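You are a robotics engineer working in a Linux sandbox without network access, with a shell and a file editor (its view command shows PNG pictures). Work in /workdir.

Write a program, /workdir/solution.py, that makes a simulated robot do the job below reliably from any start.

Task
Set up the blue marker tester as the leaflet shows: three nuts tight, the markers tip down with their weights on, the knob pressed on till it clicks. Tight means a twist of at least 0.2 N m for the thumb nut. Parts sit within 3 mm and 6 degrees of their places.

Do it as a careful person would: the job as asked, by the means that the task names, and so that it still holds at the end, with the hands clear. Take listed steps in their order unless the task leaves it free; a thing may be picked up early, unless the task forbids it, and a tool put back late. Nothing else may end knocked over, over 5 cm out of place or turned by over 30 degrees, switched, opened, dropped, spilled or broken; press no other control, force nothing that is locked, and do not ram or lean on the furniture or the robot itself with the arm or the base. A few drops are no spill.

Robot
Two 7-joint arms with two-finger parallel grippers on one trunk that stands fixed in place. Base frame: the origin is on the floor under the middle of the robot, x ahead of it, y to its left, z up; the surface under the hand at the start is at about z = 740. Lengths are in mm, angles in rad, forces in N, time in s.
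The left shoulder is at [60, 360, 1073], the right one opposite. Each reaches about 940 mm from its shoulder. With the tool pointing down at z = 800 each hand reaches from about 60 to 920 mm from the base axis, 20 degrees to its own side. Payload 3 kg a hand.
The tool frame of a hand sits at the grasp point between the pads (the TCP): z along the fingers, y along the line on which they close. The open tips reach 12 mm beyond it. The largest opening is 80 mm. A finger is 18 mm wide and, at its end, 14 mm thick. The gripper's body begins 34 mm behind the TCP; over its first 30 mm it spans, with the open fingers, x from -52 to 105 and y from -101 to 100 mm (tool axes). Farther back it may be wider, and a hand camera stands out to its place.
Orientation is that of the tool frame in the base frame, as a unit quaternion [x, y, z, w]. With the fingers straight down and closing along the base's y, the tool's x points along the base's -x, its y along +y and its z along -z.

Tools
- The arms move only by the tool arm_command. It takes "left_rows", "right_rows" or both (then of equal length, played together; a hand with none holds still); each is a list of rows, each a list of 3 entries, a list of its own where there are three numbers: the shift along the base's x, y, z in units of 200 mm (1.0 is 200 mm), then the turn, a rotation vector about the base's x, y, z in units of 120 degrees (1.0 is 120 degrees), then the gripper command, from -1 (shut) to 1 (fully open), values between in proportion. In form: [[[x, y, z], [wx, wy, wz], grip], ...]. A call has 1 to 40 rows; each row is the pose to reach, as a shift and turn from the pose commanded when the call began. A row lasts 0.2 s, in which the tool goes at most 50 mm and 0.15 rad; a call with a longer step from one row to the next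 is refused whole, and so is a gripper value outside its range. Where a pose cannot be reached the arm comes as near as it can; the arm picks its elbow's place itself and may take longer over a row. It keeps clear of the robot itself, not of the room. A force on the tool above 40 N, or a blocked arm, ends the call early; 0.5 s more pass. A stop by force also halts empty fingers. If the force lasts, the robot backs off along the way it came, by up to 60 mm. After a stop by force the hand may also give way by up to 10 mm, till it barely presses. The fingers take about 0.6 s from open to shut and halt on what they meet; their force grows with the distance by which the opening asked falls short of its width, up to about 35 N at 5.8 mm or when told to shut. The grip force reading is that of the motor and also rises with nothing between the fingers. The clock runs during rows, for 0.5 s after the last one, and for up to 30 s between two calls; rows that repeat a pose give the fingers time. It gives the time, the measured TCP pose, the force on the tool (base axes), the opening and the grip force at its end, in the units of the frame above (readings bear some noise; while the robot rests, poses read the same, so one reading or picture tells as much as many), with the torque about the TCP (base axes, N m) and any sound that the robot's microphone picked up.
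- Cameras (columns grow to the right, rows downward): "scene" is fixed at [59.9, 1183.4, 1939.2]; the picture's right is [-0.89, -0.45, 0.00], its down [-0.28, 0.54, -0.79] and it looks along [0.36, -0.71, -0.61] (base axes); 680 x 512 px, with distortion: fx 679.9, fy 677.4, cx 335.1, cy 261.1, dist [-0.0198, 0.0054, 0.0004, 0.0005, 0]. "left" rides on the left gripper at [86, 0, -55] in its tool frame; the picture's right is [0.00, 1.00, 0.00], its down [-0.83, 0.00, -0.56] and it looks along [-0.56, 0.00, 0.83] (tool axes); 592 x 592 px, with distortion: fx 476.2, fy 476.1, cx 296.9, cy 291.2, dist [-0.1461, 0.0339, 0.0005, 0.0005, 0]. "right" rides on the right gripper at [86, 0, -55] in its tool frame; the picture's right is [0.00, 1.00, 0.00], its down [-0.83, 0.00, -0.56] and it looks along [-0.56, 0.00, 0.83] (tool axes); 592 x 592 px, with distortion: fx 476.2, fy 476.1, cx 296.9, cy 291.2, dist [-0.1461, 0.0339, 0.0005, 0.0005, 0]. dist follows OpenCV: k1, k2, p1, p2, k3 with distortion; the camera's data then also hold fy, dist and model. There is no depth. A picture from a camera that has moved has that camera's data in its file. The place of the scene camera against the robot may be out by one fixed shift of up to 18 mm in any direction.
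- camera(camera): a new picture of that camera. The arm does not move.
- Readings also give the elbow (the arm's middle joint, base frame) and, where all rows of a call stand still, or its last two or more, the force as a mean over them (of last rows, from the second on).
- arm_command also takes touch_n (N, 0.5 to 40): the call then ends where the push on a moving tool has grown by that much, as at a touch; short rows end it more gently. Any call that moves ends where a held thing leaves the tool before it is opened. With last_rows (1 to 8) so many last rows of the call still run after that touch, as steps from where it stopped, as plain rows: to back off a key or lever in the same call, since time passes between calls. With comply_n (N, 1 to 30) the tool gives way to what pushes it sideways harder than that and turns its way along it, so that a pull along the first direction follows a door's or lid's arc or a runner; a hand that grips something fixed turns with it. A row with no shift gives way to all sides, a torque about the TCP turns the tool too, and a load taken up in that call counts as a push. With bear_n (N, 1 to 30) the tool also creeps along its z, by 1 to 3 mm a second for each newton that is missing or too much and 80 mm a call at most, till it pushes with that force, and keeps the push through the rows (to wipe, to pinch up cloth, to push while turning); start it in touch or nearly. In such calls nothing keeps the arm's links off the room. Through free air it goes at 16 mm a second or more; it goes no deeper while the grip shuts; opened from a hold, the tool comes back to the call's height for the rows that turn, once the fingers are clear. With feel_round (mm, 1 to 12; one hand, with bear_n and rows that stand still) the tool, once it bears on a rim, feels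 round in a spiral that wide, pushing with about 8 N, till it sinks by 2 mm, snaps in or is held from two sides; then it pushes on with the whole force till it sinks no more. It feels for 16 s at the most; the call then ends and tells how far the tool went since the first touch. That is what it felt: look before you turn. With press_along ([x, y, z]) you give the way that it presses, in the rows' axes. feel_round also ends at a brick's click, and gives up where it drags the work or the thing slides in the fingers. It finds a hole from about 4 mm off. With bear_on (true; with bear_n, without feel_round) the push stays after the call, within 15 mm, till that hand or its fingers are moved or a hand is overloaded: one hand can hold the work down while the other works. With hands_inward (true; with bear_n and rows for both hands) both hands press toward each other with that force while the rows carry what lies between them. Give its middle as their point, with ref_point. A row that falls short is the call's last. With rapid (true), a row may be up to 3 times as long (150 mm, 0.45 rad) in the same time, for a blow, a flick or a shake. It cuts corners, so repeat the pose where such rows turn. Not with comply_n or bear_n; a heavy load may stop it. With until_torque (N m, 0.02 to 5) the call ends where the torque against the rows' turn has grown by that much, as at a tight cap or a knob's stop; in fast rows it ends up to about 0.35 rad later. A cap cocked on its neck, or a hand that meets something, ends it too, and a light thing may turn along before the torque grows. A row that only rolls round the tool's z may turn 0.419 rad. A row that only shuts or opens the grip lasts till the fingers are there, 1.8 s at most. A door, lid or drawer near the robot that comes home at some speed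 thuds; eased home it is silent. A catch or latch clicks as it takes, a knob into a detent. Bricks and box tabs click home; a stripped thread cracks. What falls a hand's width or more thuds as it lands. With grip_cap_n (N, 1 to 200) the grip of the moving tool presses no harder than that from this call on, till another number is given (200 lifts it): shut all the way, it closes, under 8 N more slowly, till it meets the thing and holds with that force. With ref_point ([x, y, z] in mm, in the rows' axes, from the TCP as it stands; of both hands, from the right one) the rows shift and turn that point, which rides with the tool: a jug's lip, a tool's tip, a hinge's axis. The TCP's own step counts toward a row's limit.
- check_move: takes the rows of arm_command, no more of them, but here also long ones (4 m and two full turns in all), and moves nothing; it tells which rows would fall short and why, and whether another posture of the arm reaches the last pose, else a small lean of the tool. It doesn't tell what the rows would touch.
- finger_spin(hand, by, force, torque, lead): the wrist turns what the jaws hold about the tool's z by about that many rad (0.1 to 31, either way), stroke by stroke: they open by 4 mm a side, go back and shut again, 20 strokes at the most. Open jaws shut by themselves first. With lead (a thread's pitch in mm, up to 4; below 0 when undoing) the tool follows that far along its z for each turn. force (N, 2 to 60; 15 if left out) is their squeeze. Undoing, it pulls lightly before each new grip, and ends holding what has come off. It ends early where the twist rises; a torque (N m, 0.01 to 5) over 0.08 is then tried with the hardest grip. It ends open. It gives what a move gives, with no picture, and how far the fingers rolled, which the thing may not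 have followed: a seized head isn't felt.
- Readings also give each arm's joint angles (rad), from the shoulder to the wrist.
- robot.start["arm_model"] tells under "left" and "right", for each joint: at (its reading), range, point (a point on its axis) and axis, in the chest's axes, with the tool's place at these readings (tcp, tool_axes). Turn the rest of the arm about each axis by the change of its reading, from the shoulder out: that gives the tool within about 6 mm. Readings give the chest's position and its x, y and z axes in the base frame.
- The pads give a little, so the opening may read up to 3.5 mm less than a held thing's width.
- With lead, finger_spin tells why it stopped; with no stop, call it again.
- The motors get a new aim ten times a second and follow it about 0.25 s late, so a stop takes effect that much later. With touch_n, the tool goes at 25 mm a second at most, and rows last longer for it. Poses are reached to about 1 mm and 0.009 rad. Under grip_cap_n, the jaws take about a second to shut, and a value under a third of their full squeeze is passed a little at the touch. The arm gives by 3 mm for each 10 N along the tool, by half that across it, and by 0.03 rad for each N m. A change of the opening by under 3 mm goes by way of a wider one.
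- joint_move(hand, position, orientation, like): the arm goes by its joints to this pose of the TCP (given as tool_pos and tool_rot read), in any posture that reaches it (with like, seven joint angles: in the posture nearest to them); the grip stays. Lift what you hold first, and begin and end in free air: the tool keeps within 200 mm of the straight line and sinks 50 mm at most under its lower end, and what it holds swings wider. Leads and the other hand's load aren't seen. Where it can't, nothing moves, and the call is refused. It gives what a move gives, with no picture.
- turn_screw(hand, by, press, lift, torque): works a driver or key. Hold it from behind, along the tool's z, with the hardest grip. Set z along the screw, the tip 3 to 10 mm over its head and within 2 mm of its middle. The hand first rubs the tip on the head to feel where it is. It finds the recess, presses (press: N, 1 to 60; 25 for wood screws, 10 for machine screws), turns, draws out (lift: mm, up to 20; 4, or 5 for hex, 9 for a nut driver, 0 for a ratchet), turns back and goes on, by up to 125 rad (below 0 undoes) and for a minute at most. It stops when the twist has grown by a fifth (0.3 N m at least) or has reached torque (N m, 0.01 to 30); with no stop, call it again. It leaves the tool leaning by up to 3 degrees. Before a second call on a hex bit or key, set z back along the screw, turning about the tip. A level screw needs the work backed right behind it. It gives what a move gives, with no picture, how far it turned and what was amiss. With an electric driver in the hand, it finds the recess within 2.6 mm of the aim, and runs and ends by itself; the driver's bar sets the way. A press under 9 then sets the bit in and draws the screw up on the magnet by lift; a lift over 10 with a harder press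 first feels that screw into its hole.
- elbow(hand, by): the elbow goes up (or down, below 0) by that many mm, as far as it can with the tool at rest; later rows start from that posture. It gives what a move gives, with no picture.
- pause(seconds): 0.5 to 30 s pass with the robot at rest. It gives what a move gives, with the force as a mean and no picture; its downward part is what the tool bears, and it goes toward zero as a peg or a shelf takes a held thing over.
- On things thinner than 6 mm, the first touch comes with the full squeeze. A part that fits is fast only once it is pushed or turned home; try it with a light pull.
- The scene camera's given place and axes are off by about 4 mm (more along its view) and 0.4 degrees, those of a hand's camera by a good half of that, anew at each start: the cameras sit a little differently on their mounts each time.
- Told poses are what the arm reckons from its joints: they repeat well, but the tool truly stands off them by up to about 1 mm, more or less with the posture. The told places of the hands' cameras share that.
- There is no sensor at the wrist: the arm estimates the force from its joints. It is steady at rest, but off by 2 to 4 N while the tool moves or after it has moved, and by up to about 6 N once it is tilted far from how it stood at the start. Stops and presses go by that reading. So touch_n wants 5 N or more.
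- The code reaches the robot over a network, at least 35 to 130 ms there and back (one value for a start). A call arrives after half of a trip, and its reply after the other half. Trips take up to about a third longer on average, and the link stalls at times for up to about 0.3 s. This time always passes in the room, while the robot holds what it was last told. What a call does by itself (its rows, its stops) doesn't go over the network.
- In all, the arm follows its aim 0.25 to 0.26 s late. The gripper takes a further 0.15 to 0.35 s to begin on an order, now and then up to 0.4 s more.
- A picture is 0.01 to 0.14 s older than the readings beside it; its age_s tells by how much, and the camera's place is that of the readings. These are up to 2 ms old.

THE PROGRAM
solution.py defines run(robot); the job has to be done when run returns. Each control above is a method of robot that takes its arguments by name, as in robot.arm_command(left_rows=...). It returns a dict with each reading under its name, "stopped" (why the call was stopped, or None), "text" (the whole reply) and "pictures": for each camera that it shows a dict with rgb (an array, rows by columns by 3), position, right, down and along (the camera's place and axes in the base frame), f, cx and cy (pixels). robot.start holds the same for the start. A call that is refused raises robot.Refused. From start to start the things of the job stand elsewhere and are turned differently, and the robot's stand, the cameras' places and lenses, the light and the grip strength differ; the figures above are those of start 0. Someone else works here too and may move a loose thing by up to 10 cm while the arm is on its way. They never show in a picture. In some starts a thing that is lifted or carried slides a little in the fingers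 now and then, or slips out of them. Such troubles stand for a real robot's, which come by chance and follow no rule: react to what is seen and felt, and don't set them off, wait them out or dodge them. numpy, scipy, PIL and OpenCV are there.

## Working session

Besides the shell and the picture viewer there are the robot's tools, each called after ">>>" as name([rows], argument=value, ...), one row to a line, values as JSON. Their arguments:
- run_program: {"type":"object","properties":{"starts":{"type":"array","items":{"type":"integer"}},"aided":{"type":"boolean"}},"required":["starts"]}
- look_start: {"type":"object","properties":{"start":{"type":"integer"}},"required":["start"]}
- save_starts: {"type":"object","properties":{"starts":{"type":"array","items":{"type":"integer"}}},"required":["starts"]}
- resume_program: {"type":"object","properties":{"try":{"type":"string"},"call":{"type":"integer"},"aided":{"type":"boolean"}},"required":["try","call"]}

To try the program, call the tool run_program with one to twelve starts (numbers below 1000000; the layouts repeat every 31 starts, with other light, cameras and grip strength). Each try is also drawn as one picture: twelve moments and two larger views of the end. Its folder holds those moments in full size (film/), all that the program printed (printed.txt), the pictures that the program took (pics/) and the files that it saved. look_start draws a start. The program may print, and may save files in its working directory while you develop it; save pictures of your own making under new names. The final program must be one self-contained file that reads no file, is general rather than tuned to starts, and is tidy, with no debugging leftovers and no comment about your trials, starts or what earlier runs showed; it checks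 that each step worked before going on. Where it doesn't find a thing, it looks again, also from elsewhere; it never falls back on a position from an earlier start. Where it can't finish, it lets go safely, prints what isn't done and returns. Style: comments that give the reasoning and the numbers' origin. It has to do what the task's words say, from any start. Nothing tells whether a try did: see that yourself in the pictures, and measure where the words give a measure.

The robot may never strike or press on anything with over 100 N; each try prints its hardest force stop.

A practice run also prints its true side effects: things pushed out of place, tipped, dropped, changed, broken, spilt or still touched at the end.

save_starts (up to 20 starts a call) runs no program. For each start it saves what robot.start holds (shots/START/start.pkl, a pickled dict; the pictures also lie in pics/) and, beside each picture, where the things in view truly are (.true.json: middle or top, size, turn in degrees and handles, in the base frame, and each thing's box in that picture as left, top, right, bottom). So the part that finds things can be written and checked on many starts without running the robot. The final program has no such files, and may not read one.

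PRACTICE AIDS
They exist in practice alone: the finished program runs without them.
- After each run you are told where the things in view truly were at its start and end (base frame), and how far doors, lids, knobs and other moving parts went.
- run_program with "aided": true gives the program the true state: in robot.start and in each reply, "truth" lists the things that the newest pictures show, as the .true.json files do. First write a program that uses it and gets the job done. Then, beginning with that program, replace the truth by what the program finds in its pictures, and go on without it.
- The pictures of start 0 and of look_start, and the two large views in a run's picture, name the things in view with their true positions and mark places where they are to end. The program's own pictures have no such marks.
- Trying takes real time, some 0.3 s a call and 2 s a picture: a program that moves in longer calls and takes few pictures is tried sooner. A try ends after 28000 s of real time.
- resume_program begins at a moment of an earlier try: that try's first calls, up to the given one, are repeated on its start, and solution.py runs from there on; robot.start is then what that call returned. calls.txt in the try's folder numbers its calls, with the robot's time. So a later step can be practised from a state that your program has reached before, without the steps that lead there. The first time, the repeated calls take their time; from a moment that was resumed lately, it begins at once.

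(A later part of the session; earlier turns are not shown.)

```bash
cd /workdir; cat src/s7_arm* src/s8_scene*
```

```text
# ---------------------------------------------------------------- the arms

ROW_SHIFT, ROW_TURN = 45, 0.14  # mm and radians per row, a little under the robot's limits
ROW_ROLL = 0.4                  # the same for a row that only rolls about the fingers
SLOW_ROLL = 0.065               # at this pace the torque reads true to 0.05 N m
TOUCH = 8                       # N; the force reading is off by up to 4 N in motion
ALOFT = 1060                    # a height at which a hand is clear of everything


class Trouble(Exception):
    """Something didn't go as planned; the scene has to be looked at again."""


class Hands:
    """The two arms and their latest readings."""

    def __init__(self, robot):
        self.robot, self.readings = robot, robot.start
        self.clicked = False
        self.arms = {side: Arm(self, side) for side in SIDES}

    def drive(self, paths, **options):
        """Plays rows of (pose, opening) for one arm or both. Gives the reason of a stop, or None."""
        origins = {arm: arm.pose for arm in paths}
        length = max(map(len, paths.values()))
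        for first in range(0, length, 40):
            rows = {}
            for arm, path in paths.items():
                origin = origins[arm]
                piece = (path + path[-1:] * length)[first:min(first + 40, length)]
                rows[arm.side + '_rows'] = [[((pose.p - origin.p) / 200).tolist(),
                                             (turn_vector(pose.R @ origin.R.T) / np.radians(120)).tolist(),
                                             min(float(opening), 80) / 40 - 1] for pose, opening in piece]
                origins[arm], arm.opening = piece[-1]
            try:
                self.readings = self.robot.arm_command(**rows, **options)
            except self.robot.Refused as refusal:
                raise Trouble(f'a move was refused: {refusal}') from None
            self.clicked |= bool(re.search('heard:.*(snap|click)', self.readings['text']))
            if self.readings['stopped']:
                return self.readings['stopped']
        return None

    def use(self, side, room):
        """One arm works at a time; the other waits well to its own side."""
        for arm in self.arms.values():
            if arm.side != side:
                arm.park(room)
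        return self.arms[side]


class Arm:
    def __init__(self, hands, side):
        self.hands, self.side = hands, side
        self.opening = self.width           # as last told
        self.mount, self.cast = None, None  # of its camera, once they are measured
        self.thing, self.held = None, None  # what it holds, and that thing's pose in the tool frame
        self.grasp, self.source = None, None  # how it took that thing, and from where

    def reading(self, name):
        return self.hands.readings[f'{self.side}_{name}']

    @property
    def pose(self):
        return Pose(self.reading('tool_pos'), Rotation.from_quat(self.reading('tool_rot')).as_matrix())

    @property
    def width(self):
        return self.reading('grip_width')

    @property
    def load(self):
        """The pose of what it holds."""
        return self.pose @ self.held

    @property
    def bulk(self):
        """Points on what it holds, in the tool frame, or None."""
        return self.held(self.thing.kind.shape.skin(4)) if self.thing else None

    def carrying(self, pose):
        """The tool pose that gives this pose to what it holds."""
        return pose @ self.held.inverse()

    def leg(self, start, end, step=ROW_SHIFT, opening=None):
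        """The rows of a straight move."""
        length, angle = sweep(self.side, start, end)
        count = int(max(length / step, angle / ROW_TURN)) + 1
        return [(Pose(p, R), self.opening if opening is None else opening)
                for p, R in zip(*between(self.side, start, end, np.arange(1, count + 1) / count))]

    def play(self, rows, **options):
        """Plays rows; only a stop that the options ask for is no trouble."""
        stop = self.hands.drive({self: rows}, **options)
        if self.thing and ('left the tool' in (stop or '') or not self.grips(self.thing.kind)):
            name, self.thing = self.thing.kind.name, None
            raise Trouble(f'the {name} slipped out of the {self.side} hand')
        if stop and (not options or 'passed its limit' in stop):
            raise Trouble(f'the {self.side} arm met something: {stop}')
        return stop

    def grips(self, kind):
        """The pads give, so the opening reads up to 3.5 mm less than what they hold."""
        return kind.width - 4.5 < self.width < kind.width + 3

    def move(self, end, step=20):
        rows = self.leg(self.pose, end, step)
        self.play(rows + rows[-1:])

    def feel(self, *corners, force=TOUCH):
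        """Goes slowly from corner to corner, and tells whether it met something on the way."""
        rows = [row for start, end in zip(corners, corners[1:]) for row in self.leg(start, end, 5)]
        return bool(self.play(rows + rows[-1:], touch_n=force))

    def regrip_rows(self, start, angle):
        """The rows that let go of a nut, roll back by the angle and grip it again."""
        wide = NUT.width + RELEASE
        back = roll_rows(start, angle, wide, ROW_ROLL)
        return [(start, wide), *back, (back[-1][0], 0)]

    def run_down(self, angle, strokes):
        """Turns a nut down the free part of its thread."""
        down = roll_rows(self.pose, -angle, 0, ROW_ROLL)
        self.play((down + down[-1:] + self.regrip_rows(down[-1][0], angle)) * strokes)

    def twist(self, angle, torque):
        """One stroke on a nut, slow enough for the torque to read true. Tells whether it met the torque."""
        start = self.pose
        met = self.play(roll_rows(start, -angle, 0, SLOW_ROLL), until_torque=torque)
        self.play(self.regrip_rows(self.pose, sweep(self.side, start, self.pose)[1]))
        return bool(met)

    def set_fingers(self, opening):
        self.play([(self.pose, opening)])

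    def let_go(self):
        """Opens the fingers a little, and draws them off along their own line."""
        self.thing = None
        self.set_fingers(self.width + RELEASE + 1)
        self.move(self.pose.shifted(20 * approach(self.pose.R)), 8)

    def travel(self, room, end, opening=None):
        """Up, across and down. The arm lags, so it rests for a row or two at each corner."""
        start = self.pose
        widths = sorted([self.width, self.width if opening is None else opening])
        corners, rows = [start, *route(room, self.side, start, end, *widths, self.bulk), end], []
        for i, (here, there) in enumerate(zip(corners, corners[1:])):
            if i % 2:
                rows += self.leg(here, there, opening=opening)
            elif np.linalg.norm(there.p - here.p) > 0.5:
                rows += rows[-1:] + self.leg(here, there, 20, opening if i else None)
            else:
                continue
            rows += rows[-1:]
        self.play(rows)
        length, angle = sweep(self.side, self.pose, end)
        if length > 8 or angle > 0.08:
            raise Trouble(f'the {self.side} arm fell short of its aim by {length:.0f} mm')

    def land(self, room, end, beyond=0):
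        """Comes down to a pose, by touch wherever the hand is within 6 mm of something. Gives the mm that it fell short."""
        near = room.sinking(self.side, end.p[None], end.R[None], self.width, self.width, self.bulk)[0, 2]
        above = end.shifted(18 * approach(end.R))
        top = above.shifted(max(10, near - 12) * UP)
        self.travel(room, top)
        self.feel(top, above, end.shifted(-beyond * UP))
        return self.pose.p[2] - end.p[2]

    def park(self, room):
        place = Pose([400, 480 * SIDES[self.side], ALOFT], DOWN)
        if np.linalg.norm(self.pose.p - place.p) > 20:
            self.travel(room, place)

    def picture(self):
        return self.hands.robot.camera(camera=self.side)['pictures'][self.side], self.pose, self.width

    def view(self, picture, tool, width, *blind):
        return View(picture, tool @ self.mount, self.cast, [*map(tool, finger_hulls(width)), *blind])

    def look(self):
        return self.view(*self.picture())

    def look_past_load(self):
        """Takes a picture, and corrects from it how the part sits between the pads: they fix it across, but
        it may have slid down or swung between them. Gives the view of what lies beyond."""
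        kind, shot = self.thing.kind, self.picture()
        across = self.pose.R[:, 1]
        axes = np.array([unit(np.cross(across, UP)), across, approach(self.pose.R)]).T
        view = self.view(*shot).closer(self.load.p, kind.size + 20, 2.5)
        poses, prices = [fit(kind.shape, self.load, [view], [1, 0.15, 0.8, 0.4, 0.8, 0.4], WIDE, axes=axes)[0]], [0]
        for slide, swung in itertools.product((0, 5, 10, 15, 20), (0, -9, 9)):
            start = self.pose.shifted(-slide * UP) @ Pose(R=turn([0, np.radians(swung), 0])) @ self.held
            poses.append(fit(kind.shape, start, [view], [1, 0.15, 2, 0.4, 3, 0.4], WIDE, axes=axes)[0])
            # One view confuses slide and swing a little, so a fit that has moved must be clearly better.
            prices.append(0.06 + 0.005 * slide + 0.004 * abs(swung))
        proofs = [borne_out(kind.shape, pose, view) for pose in poses]
        scores = np.array([proof.sum() for proof in proofs]) / max(map(len, proofs)) - prices
        if scores.max() > SEEN:
            self.held = self.pose.inverse() @ poses[np.argmax(scores)]
        return self.view(*shot, self.load(kind.shape.skin(4)))


def roll_rows(start, angle, opening, step):
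    """The rows of a turn about the vertical. Only a hand that stands straight may roll faster than it turns."""
    axis, step = (-start.axis, step) if start.tilt > 178.5 else (UP, min(step, ROW_TURN))
    return [(Pose(start.p, turn(a * axis) @ start.R), opening) for a in np.linspace(0, angle, int(abs(angle) / step) + 2)[1:]]


def looking_from(side, eye, yaw, pitch):
    """The tool pose that puts the camera at eye, or as near to it as the arm reaches."""
    R = about_z(yaw) @ turn([0, np.radians(pitch), 0]) @ DOWN
    return within_reach(side, Pose(eye - R @ NOMINAL_MOUNT.p, R), SPAN - 10)


# ---------------------------------------------------------------- the scene

MOVABLE = MARKER, PILLAR, DISC, BAR, *SMALL_KINDS  # those that are the most trouble to move come first
DEAR = 14  # the price of a move above which it is better to set the part down elsewhere first


class Scene:
    """What is known about the things on the table, and what can be done with them."""

    def __init__(self):
        self.things, self.ghosts, self.ground, self.tester = [], [], BARE_TABLE, None

    def without(self, *gone):
        return [thing for thing in self.things if thing not in gone]

    def less(self, *gone):
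        """The scene as it would be without some things."""
        other = copy.copy(self)
        other.things = self.without(*gone)
        return other

    def relief(self, *gone):
        return Relief(self.ground, self.without(*gone))

    def room(self, *gone):
        return Room(self.relief(*gone))

    def loose(self, *kinds):
        return [thing for thing in self.things if thing.kind in kinds and not thing.fitted]

    def missing(self, *kinds):
        return [kind for kind in kinds for _ in range(kind.count - sum(thing.kind is kind for thing in self.things))]

    def goal(self, step):
        return self.tester.pose @ Pose([*step.at, step.seat])

    # ---- seeing

    def take_stock(self, views):
        """Keeps what still lies where it lay, and looks for the rest: the large things by their
        footprints, pillars and markers on the board, and then all that is left anywhere."""
        first = not self.tester
        if first:
            self.tester = Thing(TESTER, find_flat(TESTER, views, *blue_maps(views), range(-45, 45, 5))[0], fitted=True)
            self.things = [self.tester]
        else:
            steady(views, [self.tester, *self.loose(BOARD)], self.relief())
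        for thing in self.loose(BOARD, *MOVABLE):
            pose = self.find_again(thing, views)
            if not pose:
                self.things.remove(thing)
            elif not agree(thing.kind, pose, thing.pose, 2):
                thing.pose = pose
        covered, bare = mat_maps(views)
        for kind in self.missing(BOARD, DISC, BAR):
            self.find_large(kind, views, covered, bare)
        if first:
            steady(views, self.things, self.relief())
            for thing in self.things:
                thing.pose = fit(thing.kind.shape, thing.pose, views, FLAT, cover=self.relief(thing))[0]
            self.ground = foreign_ground(covered, bare, self.relief(), self.tester.pose)
        self.find_racked(views)
        self.things += find_parts(views, self.things, self.ground, self.missing(*SMALL_KINDS, PILLAR, MARKER), self.ghosts)
        self.name_colours(views)

    def find_large(self, kind, views, covered, bare):
        known = self.relief()
        free = known.heights == TABLE
        yaws = {BOARD: range(-180, 180, 4), DISC: [0], BAR: range(0, 180, 4)}[kind]
        pose, score = find_flat(kind, views, covered * free, np.maximum(bare, 0.7 * ~free).astype(np.float32), yaws, known)
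        if score > SEEN:
            self.things.append(Thing(kind, pose))

    def find_racked(self, views):
        for board in self.loose(BOARD):
            places = [Thing(PILLAR, board.pose @ Pose([*at, 35])) for at in PILLAR_PEGS]
            places += [Thing(MARKER, board.pose @ Pose([*at, 70])) for at in RACK_HOLES]
            vacant = [thing for thing in places if all(
                np.linalg.norm(thing.pose.p - other.pose.p) > 14 for other in self.loose(thing.kind))]
            for thing, (pose, score) in sorted(((thing, self.refit(thing, views)) for thing in vacant), key=lambda entry: -entry[1][1]):
                if score > SEEN and self.missing(thing.kind):
                    self.things.append(Thing(thing.kind, pose))

    def name_colours(self, views):
        """There is one marker of each colour; those without a name get the names that suit them best."""
        markers = [marker for marker in self.loose(MARKER) if not marker.colour]
        shares = [colour_shares(views, marker.pose, self.relief(marker)) for marker in markers]
        names = itertools.permutations({'black', 'blue', 'red'} - {thing.colour for thing in self.things}, len(markers))
        for marker, name in zip(markers, max(names, key=lambda order: sum(map(dict.get, shares, order)))):
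            marker.colour = name

    def refit(self, thing, views):
        """The fit of a thing from the pose that it should have, and its score."""
        kind, cover = thing.kind, self.relief(thing)
        if thing.lodged:
            doubt = [3, 3, 0.2, 2, 2, 0] if kind is WEIGHT else [1, 1, 3, 2, 2, 0.5]
        else:
            doubt = [3, 3, 0, *[2 * (kind in (PILLAR, MARKER) and thing.pose.tilt < 20)] * 2, 3]
        # Of a tall part the upper end is what shows, and what matters.
        focus = thing.pose([0, 0, max(kind.top - 20, 0) * (thing.pose.tilt < 20) * kind.turned])
        near = best_views(views, focus, cover) if len(views) > 2 and kind.turned else views
        density = 1.4 if len(views) > 2 else 2.2
        return fit(kind.shape, thing.pose, [view.closer(thing.pose.p, kind.size + 20, density) for view in near],
                   doubt, (12, *WIDE), cover)

    def find_again(self, thing, views, reach=9):
        """Where the views show a thing that was known before, or None if it isn't there."""
        if thing.lodged or thing.kind.size > 30:
            pose, score = self.refit(thing, views)
            return pose if score > SEEN else None
        site = Site(views, thing.pose.p, self.without(thing), self.relief(thing), thing.kind.size + 13 + reach)
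        worth, pose = site.identify(thing.kind, reach, thing.pose) if site.views else (0, None)
        return pose if worth > LIKELY else None

    def drift(self, view, cover, tilt=0):
        """The arm's reckoning is off by up to 1 mm, by its posture. This gives the shift from the map to
        where the tester and the parts that sit snugly on it are for the arm as it stands."""
        anchors = [thing for thing in self.things if thing.fitted and thing.kind in (TESTER, KNOB, DISC, NUT, PILLAR)]
        centre = self.tester.pose.p
        return fit(Group(anchors, centre), Pose(centre), [view], [1.2, 1.2, 0.5 + 2 * tilt, tilt, tilt, 0.2], (12, *WIDE),
                   cover)[0] @ Pose(-centre)

    def sight(self, step, view, held):
        """A step's goal, and the middle of the mouth that leads to it, as this view shows them."""
        drift = self.drift(view, self.relief(held))
        mouth = self.tester.pose([*step.at, step.mouth])
        mate = min((thing for thing in self.things if thing.fitted and thing.kind is step.mate),
                   key=lambda thing: np.linalg.norm(thing.pose.p - mouth))
        play = 2 if step.mate is MARKER else 0.8
        seen = fit(mate.kind.shape, drift @ mate.pose, [view.closer(drift(mouth), 24, 2.5)], [play, play, 0.2, 0, 0, 0],
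                   WIDE, self.relief(mate, held))[0]
        mouth = seen(mate.kind.top * UP if mate.kind.turned else mate.pose.inverse()(mouth))
        goal = drift @ self.goal(step)
        # What sits in or on a part with play is set at its place on the tester all the same.
        return goal.shifted((mouth - goal.p) * [1, 1, 0] * (step.mate is TESTER)), mouth

    def gauge(self, views):
        """Finds where bar, markers and weights stand within their play. Gives those that aren't seen."""
        doubts = {BAR: [0.6, 0.6, 0.2, 0, 0, 0.3], MARKER: [2, 2, 0.2, 2, 2, 0], WEIGHT: [3, 3, 0.3, 2, 2, 0]}
        fitted, unseen = [thing for thing in self.things if thing.fitted and thing is not self.tester], []
        # At the height of the weights a camera's tilt of 0.3 degrees counts, so each view is trued to the tester.
        cover = Group(thing for thing in fitted if thing.kind in (BUSH, *doubts))
        for view in views:
            view.camera = self.drift(view, cover, tilt=0.3).inverse() @ view.camera
        for kind, doubt in doubts.items():
            for thing in (thing for thing in fitted if thing.kind is kind):
                near = [view.closer(thing.pose.p, kind.size + 20, 2.2) for view in views]
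                pose, score = fit(kind.shape, thing.pose, near, doubt, (12, *WIDE), Group(set(fitted) - {thing}))
                if score > SEEN:
                    thing.pose = pose
                else:
                    unseen.append(thing)
        return unseen

    # ---- planning

    def parts_for(self, step):
        """Those nearest to the tester come first, since it grows round them."""
        return sorted((thing for thing in self.loose(step.kind) if thing.colour == step.colour),
                      key=lambda thing: np.linalg.norm((thing.pose.p - self.tester.pose.p)[:2]))

    def riders(self, thing):
        """The parts that lie or lean on a thing."""
        top = grown(Relief(BARE_TABLE, [thing]).heights, 1.5)
        found = []
        for other in self.loose(*MOVABLE):
            points = other.skin()
            below = top[cell_of(points)]
            aloft = leans(other.pose) or points[:, 2].min() > TABLE + 3
            if aloft and other.pose.p[2] > thing.pose.p[2] - 3 * (not leans(thing.pose)) and other is not thing and np.any(
                    (below > TABLE) & (np.abs(points[:, 2] - below) < 2.5)):
                found.append(other)
        return found

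    def choose(self, step):
        """A part for the step and the plan that takes it straight to its place; None for what there isn't."""
        offers = []
        for thing in self.parts_for(step):
            rests = seated_at(step.kind, self.goal(step).shifted(step.left_over * UP), step.depth + 30)
            plan = None if self.riders(thing) else plan_move(self.room(thing), thing, rests)
            if plan and (plan.price < DEAR or thing.moves):
                return thing, plan
            aside = self.plan_aside(thing)
            if plan and not (aside and aside.price + 8 < plan.price):
                offers.append((plan.price, thing, plan))
            else:
                offers.append((aside.price + 8 if aside else 99, thing, None))
        return min(offers, key=lambda offer: offer[0])[1:] if offers else (None, None)

    def plan_aside(self, thing, *gone, waiting=()):
        """The plan that sets a thing down on a bare place, were those others gone."""
        if any(rider not in gone for rider in self.riders(thing)):
            return None
        room = self.room(thing, *gone)
        return plan_move(room, thing, self.rests(room, thing, waiting))

    def rests(self, room, thing, waiting=()):
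        """Round each part that waits for this one to be moved, as much is kept free as the disc would cover."""
        goal = self.tester.pose.p
        relief = Relief(self.ground, self.without(thing) + [Thing(DISC, Pose(other.pose.p)) for other in waiting])
        return on_table(room, thing, free_spots(relief, thing.kind, thing.pose.p, goal), goal)

    def parking_place(self, arm):
        """Where a hand can best set down what it holds. An upright marker can only go back to its rack."""
        kind, room, bound, best = arm.thing.kind, self.room(arm.thing), 99, arm.source
        for extra, ps, Rs, rise in self.rests(room, arm.thing)(arm.grasp) if kind is not MARKER or best.tilt > 20 else ():
            bound, place, _ = room.cheapest(arm.side, ps, Rs, extra + posture_prices(arm.side, ps, Rs, rise),
                                            kind.width, [kind.width + RELEASE], bound)
            best = place @ arm.grasp.tool.inverse() if place else best
        return best

    def neighbours(self, thing):
        return [other for kind in MOVABLE for other in self.loose(kind) if other is not thing
                and np.linalg.norm(other.pose.p - thing.pose.p) < other.kind.size + 130]

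    def next_aside(self, thing, waiting=()):
        """What has to be set aside next so that this thing can be, with its plan; None if there is no way."""
        plan = self.plan_aside(thing, waiting=waiting)
        if plan and plan.price < 2 * DEAR:
            return thing, plan
        gone = [other for other in self.neighbours(thing) if other not in waiting]
        freest = self.plan_aside(thing, *gone) if len(waiting) < 3 else None
        for other in list(gone) if freest else ():
            trial = self.plan_aside(thing, *(rest for rest in gone if rest is not other))
            if trial and trial.price < max(1.5 * DEAR, freest.price + 4):
                gone.remove(other)
        for other in gone[::-1] if freest else ():
            found = self.next_aside(other, (*waiting, thing))
            if found:
                return found
        return (thing, plan) if plan else None

    def choose_rake(self, thing, markers):
        """One of the markers and the plan to take it, such that it can rake this thing out; None if there is no way.
        The hand leans outward for reach, with its camera on top."""
        if thing.kind not in SMALL_KINDS or self.riders(thing):
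            return None
        sides = sorted(SIDES, key=lambda side: side != nearer_side(thing.pose.p))
        markers = sorted(markers, key=lambda marker: np.linalg.norm(marker.pose.p - thing.pose.p))
        for side, pitch, marker in itertools.product(sides, (37, 20), markers):
            stay = seated_at(MARKER, marker.pose, 60)
            plan = plan_move(self.room(marker), marker,
                             lambda grasp: stay(grasp) * bool(grasp.pitch == pitch and grasp.tool.p[2] > 50), [side])
            if plan and Rake(self.relief(thing, marker), side, plan.grasp.tool.inverse(), thing).plan():
                return marker, plan
        return None

    def urgent(self, steps):
        """Goes through the steps in thought, and gives the parts that had better be set aside at once:
        they won't go straight to their places, and will be harder to get at when they are due."""
        future, found = self, []
        for step in steps:
            thing, plan = future.choose(step)
            if thing and not plan:
                now, then = self.plan_aside(thing), future.plan_aside(thing)
                if not then or now and now.price + 1 < then.price:
                    found.append(thing)
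            future = future.less(thing)
            future.things.append(Thing(step.kind, self.goal(step), fitted=True))
        return found


def leans(pose):
    return abs(pose.tilt - 90 * round(pose.tilt / 90)) > 4


def change(kind, old, new):
    """The least motion that takes a part from one pose to another that looks the same as new."""
    if kind.turned:
        R = swing(old.axis, new.axis * (-1 if kind.two_ended and new.axis @ old.axis < 0 else 1))
    else:
        R = min((new.R @ about_z(a) @ old.R.T for a in (0, 180)), key=lambda R: -np.trace(R))
    return Pose(new.p, R) @ Pose(-old.p)


def agree(kind, one, other, mm, degrees=10):
    return (np.linalg.norm(one.p - other.p) < mm
            and np.degrees(np.linalg.norm(turn_vector(change(kind, one, other).R))) < degrees)
```

```bash
cd /workdir; cat src/s3_kit* src/s2_vision*; cat foot.py; cat /tmp/ed.py; cat build.sh
```

```text
# ---------------------------------------------------------------- the kit

# All sizes are in mm, measured on the kit with the hand cameras. A part's origin is its middle, and
# its z points up once it is fitted.
TABLE = 740.0


@dataclass(eq=False)
class Kind:
    name: str
    shape: Shape
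    count: int = 1
    tone: str = 'grey'
    width: float = 0       # across the place where it is gripped
    zone: tuple = (0, 0)   # the heights between which it can be gripped
    lean: float = 20       # degrees by which the hand may lean while it is fitted
    turned: bool = True    # the same from all sides
    two_ended: bool = False

    def bottom(self):
        return self.shape.skin(4)[:, 2].min()

    def top(self):
        return self.shape.skin(4)[:, 2].max()

    def size(self):
        return np.linalg.norm(self.shape.skin(4), axis=1).max()


def pin(radius, low, high, x=0, y=0, chamfer=0):
    top = [(radius, high - chamfer), (radius - chamfer, high)] if chamfer else [(radius, high)]
    return Lathe([(0, low), (radius, low), *top, (0, high)], at=(x, y, 0))


def hole(radius, low, high, x=0, y=0):
    return Lathe([(0, low), (radius, low), (radius, high), (0, high)], at=(x, y, 0), cut=True)


# Places on the tester, from the middle of its top; x points away from the robot, y to the left.
SPINDLE, SHAFT = (0, 0), (-58, -82)
STUDS = (42, 88), (42, -88)
GUIDES = (42, 40), (42, 0), (42, -40)
SPINDLE_TOP, SHAFT_TOP, STUD_TOP = 40, 10, 90
TESTER = Kind('tester', Shape(
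    Box((-79.7, -109.7, -40), (79.7, 109.7, 0), 1.4), pin(4, 0, SPINDLE_TOP, chamfer=1), pin(3, 0, SHAFT_TOP, *SHAFT),
    *(pin(4, 0, STUD_TOP, *stud, chamfer=1) for stud in STUDS),
    *(Box((80, y - 13, -40), (98, y + 13, -36)) for y in (-65, 65)),
    *(pin(5, -36, -32, 90, y) for y in (-65, 65)), step=4), tone='blue', turned=False)

# The parts board with its pegs and the marker rack, from the middle of its top.
PILLAR_PEGS = [(50, y) for y in (-46, 0, 46)]
RACK_HOLES = [(100, y) for y in (-46, 0, 46)]
BOARD = Kind('board', Shape(
    Box((-125, -70, -10), (125, 70, 0)), Box((82, -70, 0), (118, 70, 48)),
    *(pin(radius, 0, 6, x, y) for x, radius in ((-100, 3.5), (-50, 7), (0, 7), (50, 3.5)) for y in (-46, 0, 46)),
    *(hole(9.5, 8, 48, *at) for at in RACK_HOLES), step=4), turned=False)

KNOB = Kind('knob', Shape(Lathe([(3, -9), (12.4, -9), (12.4, -5.9), (10.3, -5), (10.4, 7.3), (8.9, 9), (0, 9)])),
            tone='red', width=22, zone=(-5, 8), lean=15)
RING = Kind('ring', Shape(Lathe([(4.5, -4.3), (5.2, -5), (13.75, -5), (13.75, 5), (5.2, 5), (4.5, 4.3)])),
            tone='brown', width=27.5, zone=(-5, 5), lean=15, two_ended=True)
DISC_FACE = -4.4
DISC = Kind('disc', Shape(Lathe([(4.5, -10), (66.1, -10), (66.1, DISC_FACE), (15.8, DISC_FACE), (15.8, 10), (5.2, 10),
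                                 (4.5, 9)]), step=3), width=31.4, zone=(-4, 10))
NUT = Kind('nut', Shape(Lathe([(4.3, -7.5), (8, -7.5), (8, -3.5), (13.2, -3.5), (13.2, 7.5), (5.1, 7.5), (4.3, 6.7)])),
           count=3, tone='yellow', width=26.4, zone=(-3.5, 7.5), lean=15)
PILLAR = Kind('pillar', Shape(Lathe([(4.6, -35), (8.8, -35), (8.8, 35), (4.8, 35)])),
              count=2, width=17.8, zone=(-35, 35), lean=48, two_ended=True)
BAR = Kind('bar', Shape(Box((-18, -104, -5), (18, 104, 5), 0.5), *(hole(5.2, -5, 5, 0, y) for y in (-88, 88)),
                        *(hole(12, -5, 5, 0, y) for y in (-40, 0, 40)), step=3),
           width=36, zone=(-5, 5), lean=15, turned=False, two_ended=True)
BUSH = Kind('bush', Shape(Lathe([(8.4, -15), (11.2, -15), (11.2, 0.9), (13.9, 0.9), (13.9, 14.7), (10.1, 14.9), (8.4, 12.8)])),
            count=3, width=27.8, zone=(1, 15), lean=25)
MARKER = Kind('marker', Shape(Lathe([(0, -66), (0.8, -66), (2.2, -64), (2.2, -60), (2.9, -60), (5.1, -52), (5.3, -40), (7.7, -37),
                                     (7.75, -6.3), (7.75, 34), (7.7, 64), (6.7, 66), (0, 66)])),
              count=3, width=15.8, zone=(-37, 64), lean=48)
WEIGHT = Kind('weight', Shape(Lathe([(0, 0), (8.4, 0), (8.4, -12.8), (9.6, -14), (12.4, -14), (13, -13.4), (13, 13),
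                                     (12.05, 14), (0, 14)])),
              count=3, width=26, zone=(-4, 13), lean=25)
SMALL_KINDS = KNOB, RING, NUT, BUSH, WEIGHT
PITCH = 1.25  # of the M8 threads

# Bush, marker and weight each have some play, so a loaded marker leans till all of it is used up. The weight
# then stands LEAN mm off the middle of the guide, and more by LEVER for each mm that the tip is off the other way.
LEAN, LEVER = 2.8, 0.74


@dataclass(eq=False)
class Step:
    title: str
    kind: Kind
    at: tuple          # where on the tester
    seat: float        # the height of the part's middle over the tester's top, once it is home
    mouth: float       # the height of the top of what it goes onto or into
    mate: Kind = TESTER
    colour: str = ''
    thing: object = None  # the part, once it is home
    failures: int = 0

    @property
    def depth(self):
        """From where the part meets its mate to where it is home."""
        return self.mouth - self.seat - self.kind.bottom

    @property
    def left_over(self):
        """What remains of that after a push: a nut goes 3 mm onto its thread, and is turned the rest."""
        return self.depth - 3 if self.kind is NUT else 0

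    def undo(self):
        self.thing.fitted, self.thing = False, None


def leaflet():
    """The leaflet's steps 2 to 10. It asks for the markers black, blue, red from the left."""
    hands, thirds = ('left', 'right'), ('left', 'middle', 'right')
    return [Step('the knob', KNOB, SHAFT, 9, SHAFT_TOP),
            Step('the thrust ring', RING, SPINDLE, 5, SPINDLE_TOP),
            Step('the disc', DISC, SPINDLE, 20, SPINDLE_TOP),
            Step('the nut on the spindle', NUT, SPINDLE, 37.5, SPINDLE_TOP),
            *(Step(f'the {name} pillar', PILLAR, at, 35, STUD_TOP) for name, at in zip(hands, STUDS)),
            Step('the bar', BAR, GUIDES[1], 75, STUD_TOP),
            *(Step(f'the {name} nut', NUT, at, 87.5, STUD_TOP) for name, at in zip(hands, STUDS)),
            *(Step(f'the {name} bush', BUSH, at, 79, 80, BAR) for name, at in zip(thirds, GUIDES)),
            *(Step(f'the {colour} marker', MARKER, at, 82, 94, BUSH, colour) for colour, at in zip(('black', 'blue', 'red'), GUIDES)),
            *(Step(f'the {name} weight', WEIGHT, at, 148, 148, MARKER) for name, at in zip(thirds, GUIDES))]


# ---------------------------------------------------------------- the hand

# The hand camera's place on the hand, from the robot's description.
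NOMINAL_MOUNT = Pose([86, 0, -55], np.array([[0, 1, 0], unit([-0.8277, 0, -0.5613]), unit([-0.5613, 0, 0.8277])]).T)


def finger_hulls(opening):
    """Corner points round each finger, in the tool frame."""
    sections = (9.2, 0, 14, 10), (9.2, 0, 15, -8), (11, 2, 28, -24), (13, 2, 30, -38)
    return [np.array([(x, side * (opening / 2 + y), z) for half, inner, outer, z in sections
                      for x in (-half, half) for y in (inner, outer)]) for side in (1, -1)]


class FingerLines:
    """The edges of the finger tips that the hand's own camera sees well."""
    cut = False

    def __init__(self, opening):
        self.lines = [np.array(ends) * [1, side, 1] + [0, side * opening / 2, 0] for side in (1, -1) for ends in (
            [(9.12, 0.5, 9.16), (9.12, 8, 9.16)], [(9.12, 9.07, -4.6), (9.12, 9.07, 8.4)],
            [(9.12, 13.88, -4), (9.12, 13.88, 8.4)], [(-8.9, 1, -5.5), (-8.9, 7, -5.5)],
            [(-7, 8.28, -5.6), (7, 8.28, -5.6)])]

    def holds(self, points):
        return np.zeros(points.shape[:-1], bool)

    def edges(self, eye, step):
        return np.concatenate([line(start, end, step) for start, end in self.lines])


def true_mount(pictures, opening):
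    """Each camera sits a few mm off its nominal place, too much for these fits. Where the fingers
    show in its pictures tells by how much."""
    views = [View(picture, NOMINAL_MOUNT) for picture in pictures]
    fingers = Shape(FingerLines(opening), step=1.0)
    starts = [Pose(shift) for shift in itertools.product(np.arange(-7.5, 8, 2.5), repeat=3)]
    rough = max((fit(fingers, start, views[:1], [3, 3, 3, 0.2, 0.02, 0.2], (8, 5, 3)) for start in starts),
                key=lambda found: found[1])[0]
    pose, score = fit(fingers, Pose(rough.p), views, [3, 3, 3, 0.2, 0.02, 0.2])
    return pose.inverse() @ NOMINAL_MOUNT, score


# ---------------------------------------------------------------- pictures

FAINT = 0.028  # a step of this share of the brightness per pixel counts as half an edge
GRAINY = 2.5   # as does one of this many times the picture's median slope, which is its grain
WAYS = 8       # edge directions that are told apart

# Colours are read as log(red / green), log(blue / green), which shade leaves alone. The mat, the
# commonest colour in view, serves as grey card against each camera's cast: it lies this far from grey.
MAT_CHROMA = np.array([-0.17, -0.08])
# Hue (degrees), its tolerance and the least saturation, in that same plane.
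TONES = {'yellow': (-80, 15, 0.3), 'brown': (-48, 17, 0.3), 'red': (0, 28, 0.35), 'blue': (118, 35, 0.18)}


def disc_kernel(radius):
    y, x = np.ogrid[-int(radius):int(radius) + 1, -int(radius):int(radius) + 1]
    return (np.hypot(x, y) <= radius).astype(np.uint8)


def grown(image, radius):
    return cv2.dilate(image.astype(np.uint8) if image.dtype == bool else image, disc_kernel(radius)).astype(image.dtype)


def chroma_of(rgb):
    logs = np.log(cv2.GaussianBlur(rgb.astype(np.float32), (0, 0), 1.2) + 3)
    return logs[..., [0, 2]] - logs[..., [1]]


def colour_cast(pictures):
    """What grey looks like to a camera, from the commonest greenish colour in its pictures."""
    chroma = np.concatenate([chroma_of(picture['rgb'])[::4, ::4].reshape(-1, 2) for picture in pictures])
    counts, reds, blues = np.histogram2d(*chroma.T, bins=50, range=[(-0.55, -0.05), (-0.35, 0.15)])
    row, col = np.unravel_index(np.argmax(cv2.GaussianBlur(counts, (0, 0), 1.5)), counts.shape)
    return np.array([reds[row], blues[col]]) + 0.005 - MAT_CHROMA


def way_index(normals):
    return np.round(np.arctan2(normals[..., 1], normals[..., 0]) * WAYS / np.pi).astype(int) % WAYS


class View:
    """A picture with its camera (x right, y down, z along the view). blind: groups of points whose
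    hulls block the view, as the fingers do."""

    def __init__(self, picture, camera, cast=(0, 0), blind=()):
        self.camera, self.cast = camera, np.float32(cast)
        self.focal = np.array([picture['f'], picture.get('fy', picture['f'])])
        self.middle = np.array([picture['cx'], picture['cy']])
        self.lens = np.array(picture.get('dist', np.zeros(5)), float)
        self.rgb = cv2.GaussianBlur(picture['rgb'].astype(np.float32), (0, 0), 0.7)
        self.grain = np.median(np.linalg.norm(self.rgb[::3, 2:] - self.rgb[::3, :-2], axis=2)) / 2
        self.usable = np.zeros(self.rgb.shape[:2], bool)
        self.usable[4:-4, 4:-4] = True
        for points in blind:
            self.usable &= ~grown(self.hull(points), 3)

    @property
    def eye(self):
        return self.camera.p

    def closer(self, centre, reach, density=1.4):
        """The part within reach mm of a point, as a view of its own with that many pixels to the mm."""
        zoom = density * np.linalg.norm(centre - self.eye) / self.focal[0]
        half = int(reach * density)
        corner = np.c_[zoom * np.eye(2), half - zoom * self.project(centre)]
        part = View.__new__(View)
        part.camera, part.cast, part.lens = self.camera, self.cast, self.lens
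        part.grain = self.grain * min(zoom, 1 / zoom)
        part.focal, part.middle = self.focal * zoom, corner @ np.r_[self.middle, 1]
        smooth = cv2.GaussianBlur(self.rgb, (0, 0), 0.7 * np.sqrt(max(zoom ** -2 - 1, 0.01)))
        part.rgb = cv2.warpAffine(smooth, corner, (2 * half, 2 * half), borderMode=cv2.BORDER_REPLICATE)
        part.usable = cv2.warpAffine(self.usable.astype(np.uint8), corner, (2 * half, 2 * half)) > 0
        part.usable[[0, -1]] = part.usable[:, [0, -1]] = False
        return part

    def project(self, points):
        q = (np.asarray(points, float) - self.eye) @ self.camera.R
        xy = np.clip(q[..., :2] / np.maximum(q[..., 2:], 1.0), -1.5, 1.5)
        x, y = xy[..., 0], xy[..., 1]
        k1, k2, p1, p2, k3 = self.lens
        r2 = x * x + y * y
        radial = 1 + r2 * (k1 + r2 * (k2 + r2 * k3))
        return np.stack([x * radial + 2 * p1 * x * y + p2 * (r2 + 2 * x * x),
                         y * radial + 2 * p2 * x * y + p1 * (r2 + 2 * y * y)], -1) * self.focal + self.middle

    def pixel(self, image, uv):
        """The image's values at the nearest pixels; the border stands for all that lies outside."""
        col = np.clip(uv[..., 0] + 0.5, 0, image.shape[1] - 1).astype(int)
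        row = np.clip(uv[..., 1] + 0.5, 0, image.shape[0] - 1).astype(int)
        return image[row, col]

    def shows(self, points):
        return self.pixel(self.usable, self.project(points))

    def hull(self, points):
        mask = np.zeros(self.usable.shape, np.uint8)
        return cv2.fillConvexPoly(mask, cv2.convexHull(self.project(points).round().astype(np.int32)), 1) > 0

    def normals(self, points, ways, uv):
        return unit(self.project(points + 0.1 * ways) - uv)[..., ::-1] * [1, -1]

    def outline(self, shape, pose, cover=None):
        """The shape's edge points that this picture can show, their pixels, and the normals there."""
        points, ways = shape.edges(pose, self.eye)
        uv = self.project(points)
        shown = self.pixel(self.usable, uv)
        if cover is not None:
            shown &= ~cover.hides(points, self.eye)
        return points[shown], uv[shown], self.normals(points, ways, uv)[shown]

    def chroma(self):
        return chroma_of(self.rgb) - self.cast

    def tone(self, name):
        """Which pixels have this colour."""
        if name == 'mat':
            return np.linalg.norm(self.chroma - MAT_CHROMA, axis=2) < 0.07
        saturation = np.linalg.norm(self.chroma, axis=2)
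        if name == 'grey':
            return (saturation < 0.2) & ~self.tone('mat')
        hue, tolerance, least = TONES[name]
        hues = np.degrees(np.arctan2(self.chroma[..., 1], self.chroma[..., 0]))
        return (np.abs(hues - hue) < tolerance) & (saturation > least)

    def sharpness(self, slope, level):
        return slope ** 2 / (slope ** 2 + (FAINT * (level + 15)) ** 2 + (GRAINY * self.grain) ** 2)

    def crests(self):
        """Per pixel, how clear an edge runs through it, and the angle of its normal."""
        level = cv2.blur(self.rgb.mean(2), (9, 9))
        gx, gy = (cv2.Sobel(self.rgb, cv2.CV_32F, *order) / 8 for order in ((1, 0), (0, 1)))
        xx, xy, yy = (gx * gx).sum(2), (gx * gy).sum(2), (gy * gy).sum(2)
        slope, angle = np.sqrt(np.hypot(xx - yy, 2 * xy)), 0.5 * np.arctan2(2 * xy, xx - yy)
        rows, cols = np.indices(slope.shape, np.float32)
        beside = [cv2.remap(slope, cols + k * np.cos(angle), rows + k * np.sin(angle), cv2.INTER_LINEAR) for k in (-1, 1)]
        return self.sharpness(slope, level) * (slope >= np.maximum(*beside)), angle

    def nearest_edges(self, uv, normals, reach):
        """How far along each normal the best edge lies (pixels), and how clear it is (0 to 1)."""
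        offsets = np.arange(-np.ceil(reach) - 1.5, np.ceil(reach) + 1.6, 0.5)
        at = (uv[:, None] + normals[:, None] * offsets[:, None]).astype(np.float32)
        along = (normals[:, None, ::-1] * [1, -1]).astype(np.float32)
        strips = [cv2.remap(self.rgb, at + k * along, None, cv2.INTER_LINEAR) for k in (-1, 0, 1)]
        profile = sum(strips) / 3
        level = profile.mean((1, 2))[:, None]
        slope = np.linalg.norm(profile[:, 2:] - profile[:, :-2], axis=2)
        crosswise = np.linalg.norm(strips[2] - strips[0], axis=2)[:, 2:-2] / 2
        before, peak, after = slope[:, :-2], slope[:, 1:-1], slope[:, 2:]
        place = offsets[2:-2] + 0.25 * (after - before) / np.maximum(2 * peak - before - after, 1e-6)
        clear = self.sharpness(np.maximum(peak - 1.5 * crosswise, 0), level) * ((peak >= before) & (peak > after))
        best = np.argmax(clear * (peak / (level + 15) + 0.3) * np.exp(-(offsets[2:-2] / reach) ** 2), axis=1)
        rows = np.arange(len(uv))
        return np.clip(place[rows, best], -reach - 1, reach + 1), clear[rows, best]


def motion(view, points, uv, normals, centre):
    """How far the points' pixels move along their normals for small shifts of, and turns about, the centre."""
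    shift = np.stack([((view.project(points + 0.01 * e) - uv) * normals).sum(1) * 100 for e in np.eye(3)], 1)
    return np.c_[shift, np.cross(points - centre, shift)]


def fit(shape, pose, views, doubt, reaches=(4, 3, 2, 1.5, 1.5), cover=None, axes=np.eye(3)):
    """Moves the shape till its edges lie on those of the pictures. doubt: how far the shifts along the axes
    (mm) and the turns about them (degrees) may be off at the outset. Gives the pose and the share of the edges found."""
    frame = np.kron(np.eye(2), axes)
    weight = frame / (np.r_[doubt[:3], np.radians(doubt[3:])] + 1e-5) ** 2 @ frame.T
    moved, score = np.zeros(6), 0.0
    for reach in reaches:
        rows = []
        for view in views:
            points, uv, normals = view.outline(shape, pose, cover)
            if len(points) >= 8:
                # Neighbouring points share their errors, so a view weighs as 30 points at the most.
                rows.append(np.c_[motion(view, points, uv, normals, pose.p), *view.nearest_edges(uv, normals, reach),
                                  np.full(len(points), min(1, 30 / len(points)))])
        if not rows:
            return pose, 0.0
        rows = np.concatenate(rows)
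        slope, (gap, clear, share) = rows[:, :6], rows[:, 6:].T
        step = np.zeros(6)
        for _ in range(4):
            agree = share * clear / (1 + ((gap - slope @ step) / (0.5 * reach)) ** 2) ** 2
            step = np.linalg.solve(slope.T @ (slope * agree[:, None]) + weight, slope.T @ (gap * agree) - weight @ moved)
        moved += step
        pose = Pose(pose.p + step[:3], turn(step[3:]) @ pose.R)
        score = np.mean(clear * np.exp(-(gap - slope @ step) ** 2))
    return pose, score


def borne_out(shape, pose, view):
    """For each patch of 4 pixels that the shape's edges cross, how well the picture shows an edge there.
    Unlike a fit's score, this doesn't count it many times if several rims fall on one line."""
    _, uv, normals = view.outline(shape, pose)
    if len(uv) < 8:
        return np.zeros(1)
    gap, clear = view.nearest_edges(uv, normals, 1.5)
    patches = np.unique(uv // 4, axis=0, return_inverse=True)[1].ravel()
    best = np.zeros(patches.max() + 1)
    np.maximum.at(best, patches, clear * np.exp(-gap ** 2))
    return best


# ================================================================ DEV FOOTER
import pickle, time, traceback
np.set_printoptions(precision=1, suppress=True, linewidth=220)
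LOG = open('log.txt', 'w')
SHOTS, STATE = [], dict(truth=None, job=None, calls=0, tag='', pics=0)
TRUE = {'ring': 'thrust ring', 'nut': 'thumb nut', 'bush': 'guide bush', 'weight': 'load weight', 'knob': 'knob', 'disc': 'test disc',
        'bar': 'bridge bar', 'marker': 'test marker', 'pillar': 'pillar', 'board': 'board', 'tester': 'tester'}
def log(*a):
    job = STATE['job']
    print(f"[{job.hands.readings['time'] if job else 0:6.1f} c{STATE['calls']}]", *a, file=LOG, flush=True)
def fp(p): return 'None' if p is None else f'{p.p} T{p.tilt:.1f}'
def vs_truth(kind, pose):
    ts = [t for t in STATE['truth'] or [] if TRUE[kind.name] in t['name']]
    if pose is None or not ts: return ''
    t = min(ts, key=lambda t: np.linalg.norm(pose.p - t['centre']))
    return f" err {pose.p - t['centre']} trueT{t['tilt']}" if np.linalg.norm(pose.p - t['centre']) < 30 else ' (no truth)'
class Spy:
    def __init__(s, robot): s.r, s.start, s.Refused = robot, robot.start, robot.Refused
    def camera(s, **k):
        r = s.r.camera(**k); STATE['calls'] += 1; STATE['truth'] = r.get('truth'); return r
    def __getattr__(s, name):
        def call(**k):
            STATE['calls'] += 1
            r = getattr(s.r, name)(**k)
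            h = 'left' if 'left_rows' in k or k.get('hand') == 'left' else 'right'
            extra = [l[:160] for l in r['text'].split('\n') if not l.startswith(('left_', 'right_', 'chest', 'time', 'right joints', 'left joints', 'truth', 'stopped in', 'stops so'))]
            opts = {a: b for a, b in k.items() if 'rows' not in a}
            print(f"      . {r['time']} c{STATE['calls']} {h[0]} n{len(k.get(h + '_rows', []))} {opts or ''} p{r[h + '_tool_pos']} F{r[h + '_contact_force']} T{r[h + '_torque']} w{r[h + '_grip_width']} g{r[h + '_finger_force']:.0f} e{r[h + '_elbow'][2]:.0f}",
                  (r['stopped'] or '')[:110], extra or '', file=LOG, flush=True)
            return r
        return call
def wrap(owner, name, after=None, before=None):
    get = (lambda: owner[name]) if isinstance(owner, dict) else (lambda: getattr(owner, name))
    f = get()
    def g(*a, **k):
        if before: before(*a, **k)
        t = time.process_time(); r = f(*a, **k)
        if after: log(f'{name}:', after(r, *a, **k), f'({time.process_time() - t:.1f}s)')
        return r
    owner.__setitem__(name, g) if isinstance(owner, dict) else setattr(owner, name, g)
def pack(things): return [(t.kind.name, t.pose.p, t.pose.R, t.colour, t.lodged, t.fitted) for t in things]
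def keep(r, arm):
    job = STATE['job']
    SHOTS.append(dict(hand=arm.side, pic={**r[0], 'rgb': cv2.imencode('.png', r[0]['rgb'])[1]}, tool=(r[1].p, r[1].R), width=r[2], truth=STATE['truth'], call=STATE['calls'],
                      things=pack(job.scene.things), held=arm.thing and (job.scene.things.index(arm.thing), arm.held.p, arm.held.R),
                      step=job.steps.index(job.undone[0]) if job.undone else 18))
    return f'#{len(SHOTS) - 1}'
def plan_text(p): return 'None' if not p else f'{p.side} price {p.price:.1f} pitch {p.grasp.pitch} at {p.grasp.tool.p} open {p.opening:.0f} pick {p.pick.p} lean {180 - p.pick.tilt:.0f} yaw {p.pick.yaw + 180:.0f} place {p.place.p} lean {180 - p.place.tilt:.0f} yaw {p.place.yaw + 180:.0f}'
wrap(Arm, 'picture', keep)
wrap(Scene, 'take_stock', lambda r, s, v: ''.join(f'\n    {t.colour}{t.kind.name} {fp(t.pose)}' for t in s.things if not t.fitted or t is s.tester) + f'\n    missing {[k.name for k in s.missing(*MOVABLE)]}')
wrap(Scene, 'urgent', lambda r, s, st: [f'{t.kind.name} {fp(t.pose)}' for t in r])
wrap(Scene, 'refit', lambda r, s, t, v: f'{t.kind.name} {fp(r[0])} score {r[1]:.2f}')
wrap(Scene, "drift", lambda r, s, *a, **k: f'{r(s.tester.pose.p) - s.tester.pose.p} yaw {r.yaw:.2f}')
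wrap(Scene, 'sight', lambda r, s, st, *a: f'goal {r[0].p} mouth {r[1]}')
wrap(Arm, 'look_past_load', lambda r, a: f'held {a.held.p} load {fp(a.load)}' + vs_truth(a.thing.kind, a.load), lambda a: log('   before: held', a.held.p, fp(a.load)))
wrap(Rake, 'plan', lambda r, k: r and f'{fp(r[0])} -> {fp(r[1])} part to {r[2]}')
wrap(Job, 'rake', None, lambda j, t, m, p: print('RAKE', t.kind.name, t.pose.p))
wrap(Job, 'examine', lambda r, j, a, t, *x, **k: f'{t.kind.name} was {fp(t.pose)} seen {fp(r)}' + vs_truth(t.kind, r))
wrap(Job, 'take', None, lambda j, t, p, **k: log('TAKE', t.colour + t.kind.name, fp(t.pose), plan_text(p)))
def gauged(r, j):
    T = j.scene.tester.pose; f = lambda p, g: '%+.1f %+.1f' % tuple((p - T([*g, 0]))[:2]); S = j.steps
    print('G c', f(S[6].thing.pose.p, GUIDES[1]), *[f'| t {f(m.thing.pose([0, 0, -66]), m.at)}' + (f' w {f(w.thing.pose.p, w.at)} ={np.linalg.norm(w.thing.pose.p - j.scene.goal(w).p):.1f}' if w.thing else '') for m, w in zip(S[-6:-3], S[-3:])])
wrap(Job, 'gauge', gauged)
wrap(Scene, 'gauge', lambda r, s, v: f'{len(v)} views, unseen {[t.kind.name for t in r]}')
wrap(Job, 'levering', lambda r, j, s: np.round(r, 2).tolist())
wrap(Job, 'set_aside', None, lambda j, t, p: log('ASIDE', t.kind.name))
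wrap(Job, 'perform', None, lambda j, s, **k: log('STEP', s.title))
wrap(Job, 'short', lambda r, j, a, s, h: f'{r} {a.pose.p - h.p}')
wrap(globals(), 'plan_strokes', lambda r, *a: f'{r[0]} {fp(r[1])} {r[2]}')
wrap(globals(), 'true_mount', lambda r, *a: f'{r[0].p} {r[1]:.2f}')
_init = Job.__init__
def _new(j, robot): _init(j, robot); STATE['job'] = j
Job.__init__ = _new
_print, _run = print, run
def print(*a, **k):
    if 'file' in k: return _print(*a, **k)
    log('PRINT', *a)
    if not str(a[0]).startswith('Fitted'): _print(f"t{STATE['job'].hands.readings['time']:.0f} c{STATE['calls']}", *[str(x)[:200] for x in a])
def run(robot):
    try:
        _run(Spy(robot))
    except Exception:
        _print(traceback.format_exc()[-1500:]); log(traceback.format_exc())
    job = STATE['job']
    pickle.dump(dict(shots=SHOTS, ground=cv2.imencode('.png', (job.scene.ground - TABLE).astype(np.uint16))[1],
                     cams={s: (a.mount.p, a.mount.R, a.cast) for s, a in job.hands.arms.items() if a.mount}), open('shots.pkl', 'wb'))
def sub(path, old, new):
    path='/workdir/src/'+path+'.py' if '.' not in path else path
    s=open(path).read(); assert s.count(old)==1,(path,old[:60],s.count(old)); open(path,'w').write(s.replace(old,new))
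def span(path, start, end, new):
    path='/workdir/src/'+path+'.py' if '.' not in path else path
    s=open(path).read(); assert s.count(start)==1,(start,s.count(start)); a=s.index(start); b=s.index(end,a) if end else len(s)
    open(path,'w').write(s[:a]+new+s[b:])
#!/bin/sh
# ./build.sh -> with the logging footer; ./build.sh final -> without
cd /workdir
cat src/s*.py > solution.py
[ "$1" = final ] || cat foot.py >> solution.py
python -c "import ast;ast.parse(open('/workdir/solution.py').read())" && wc -l solution.py
```

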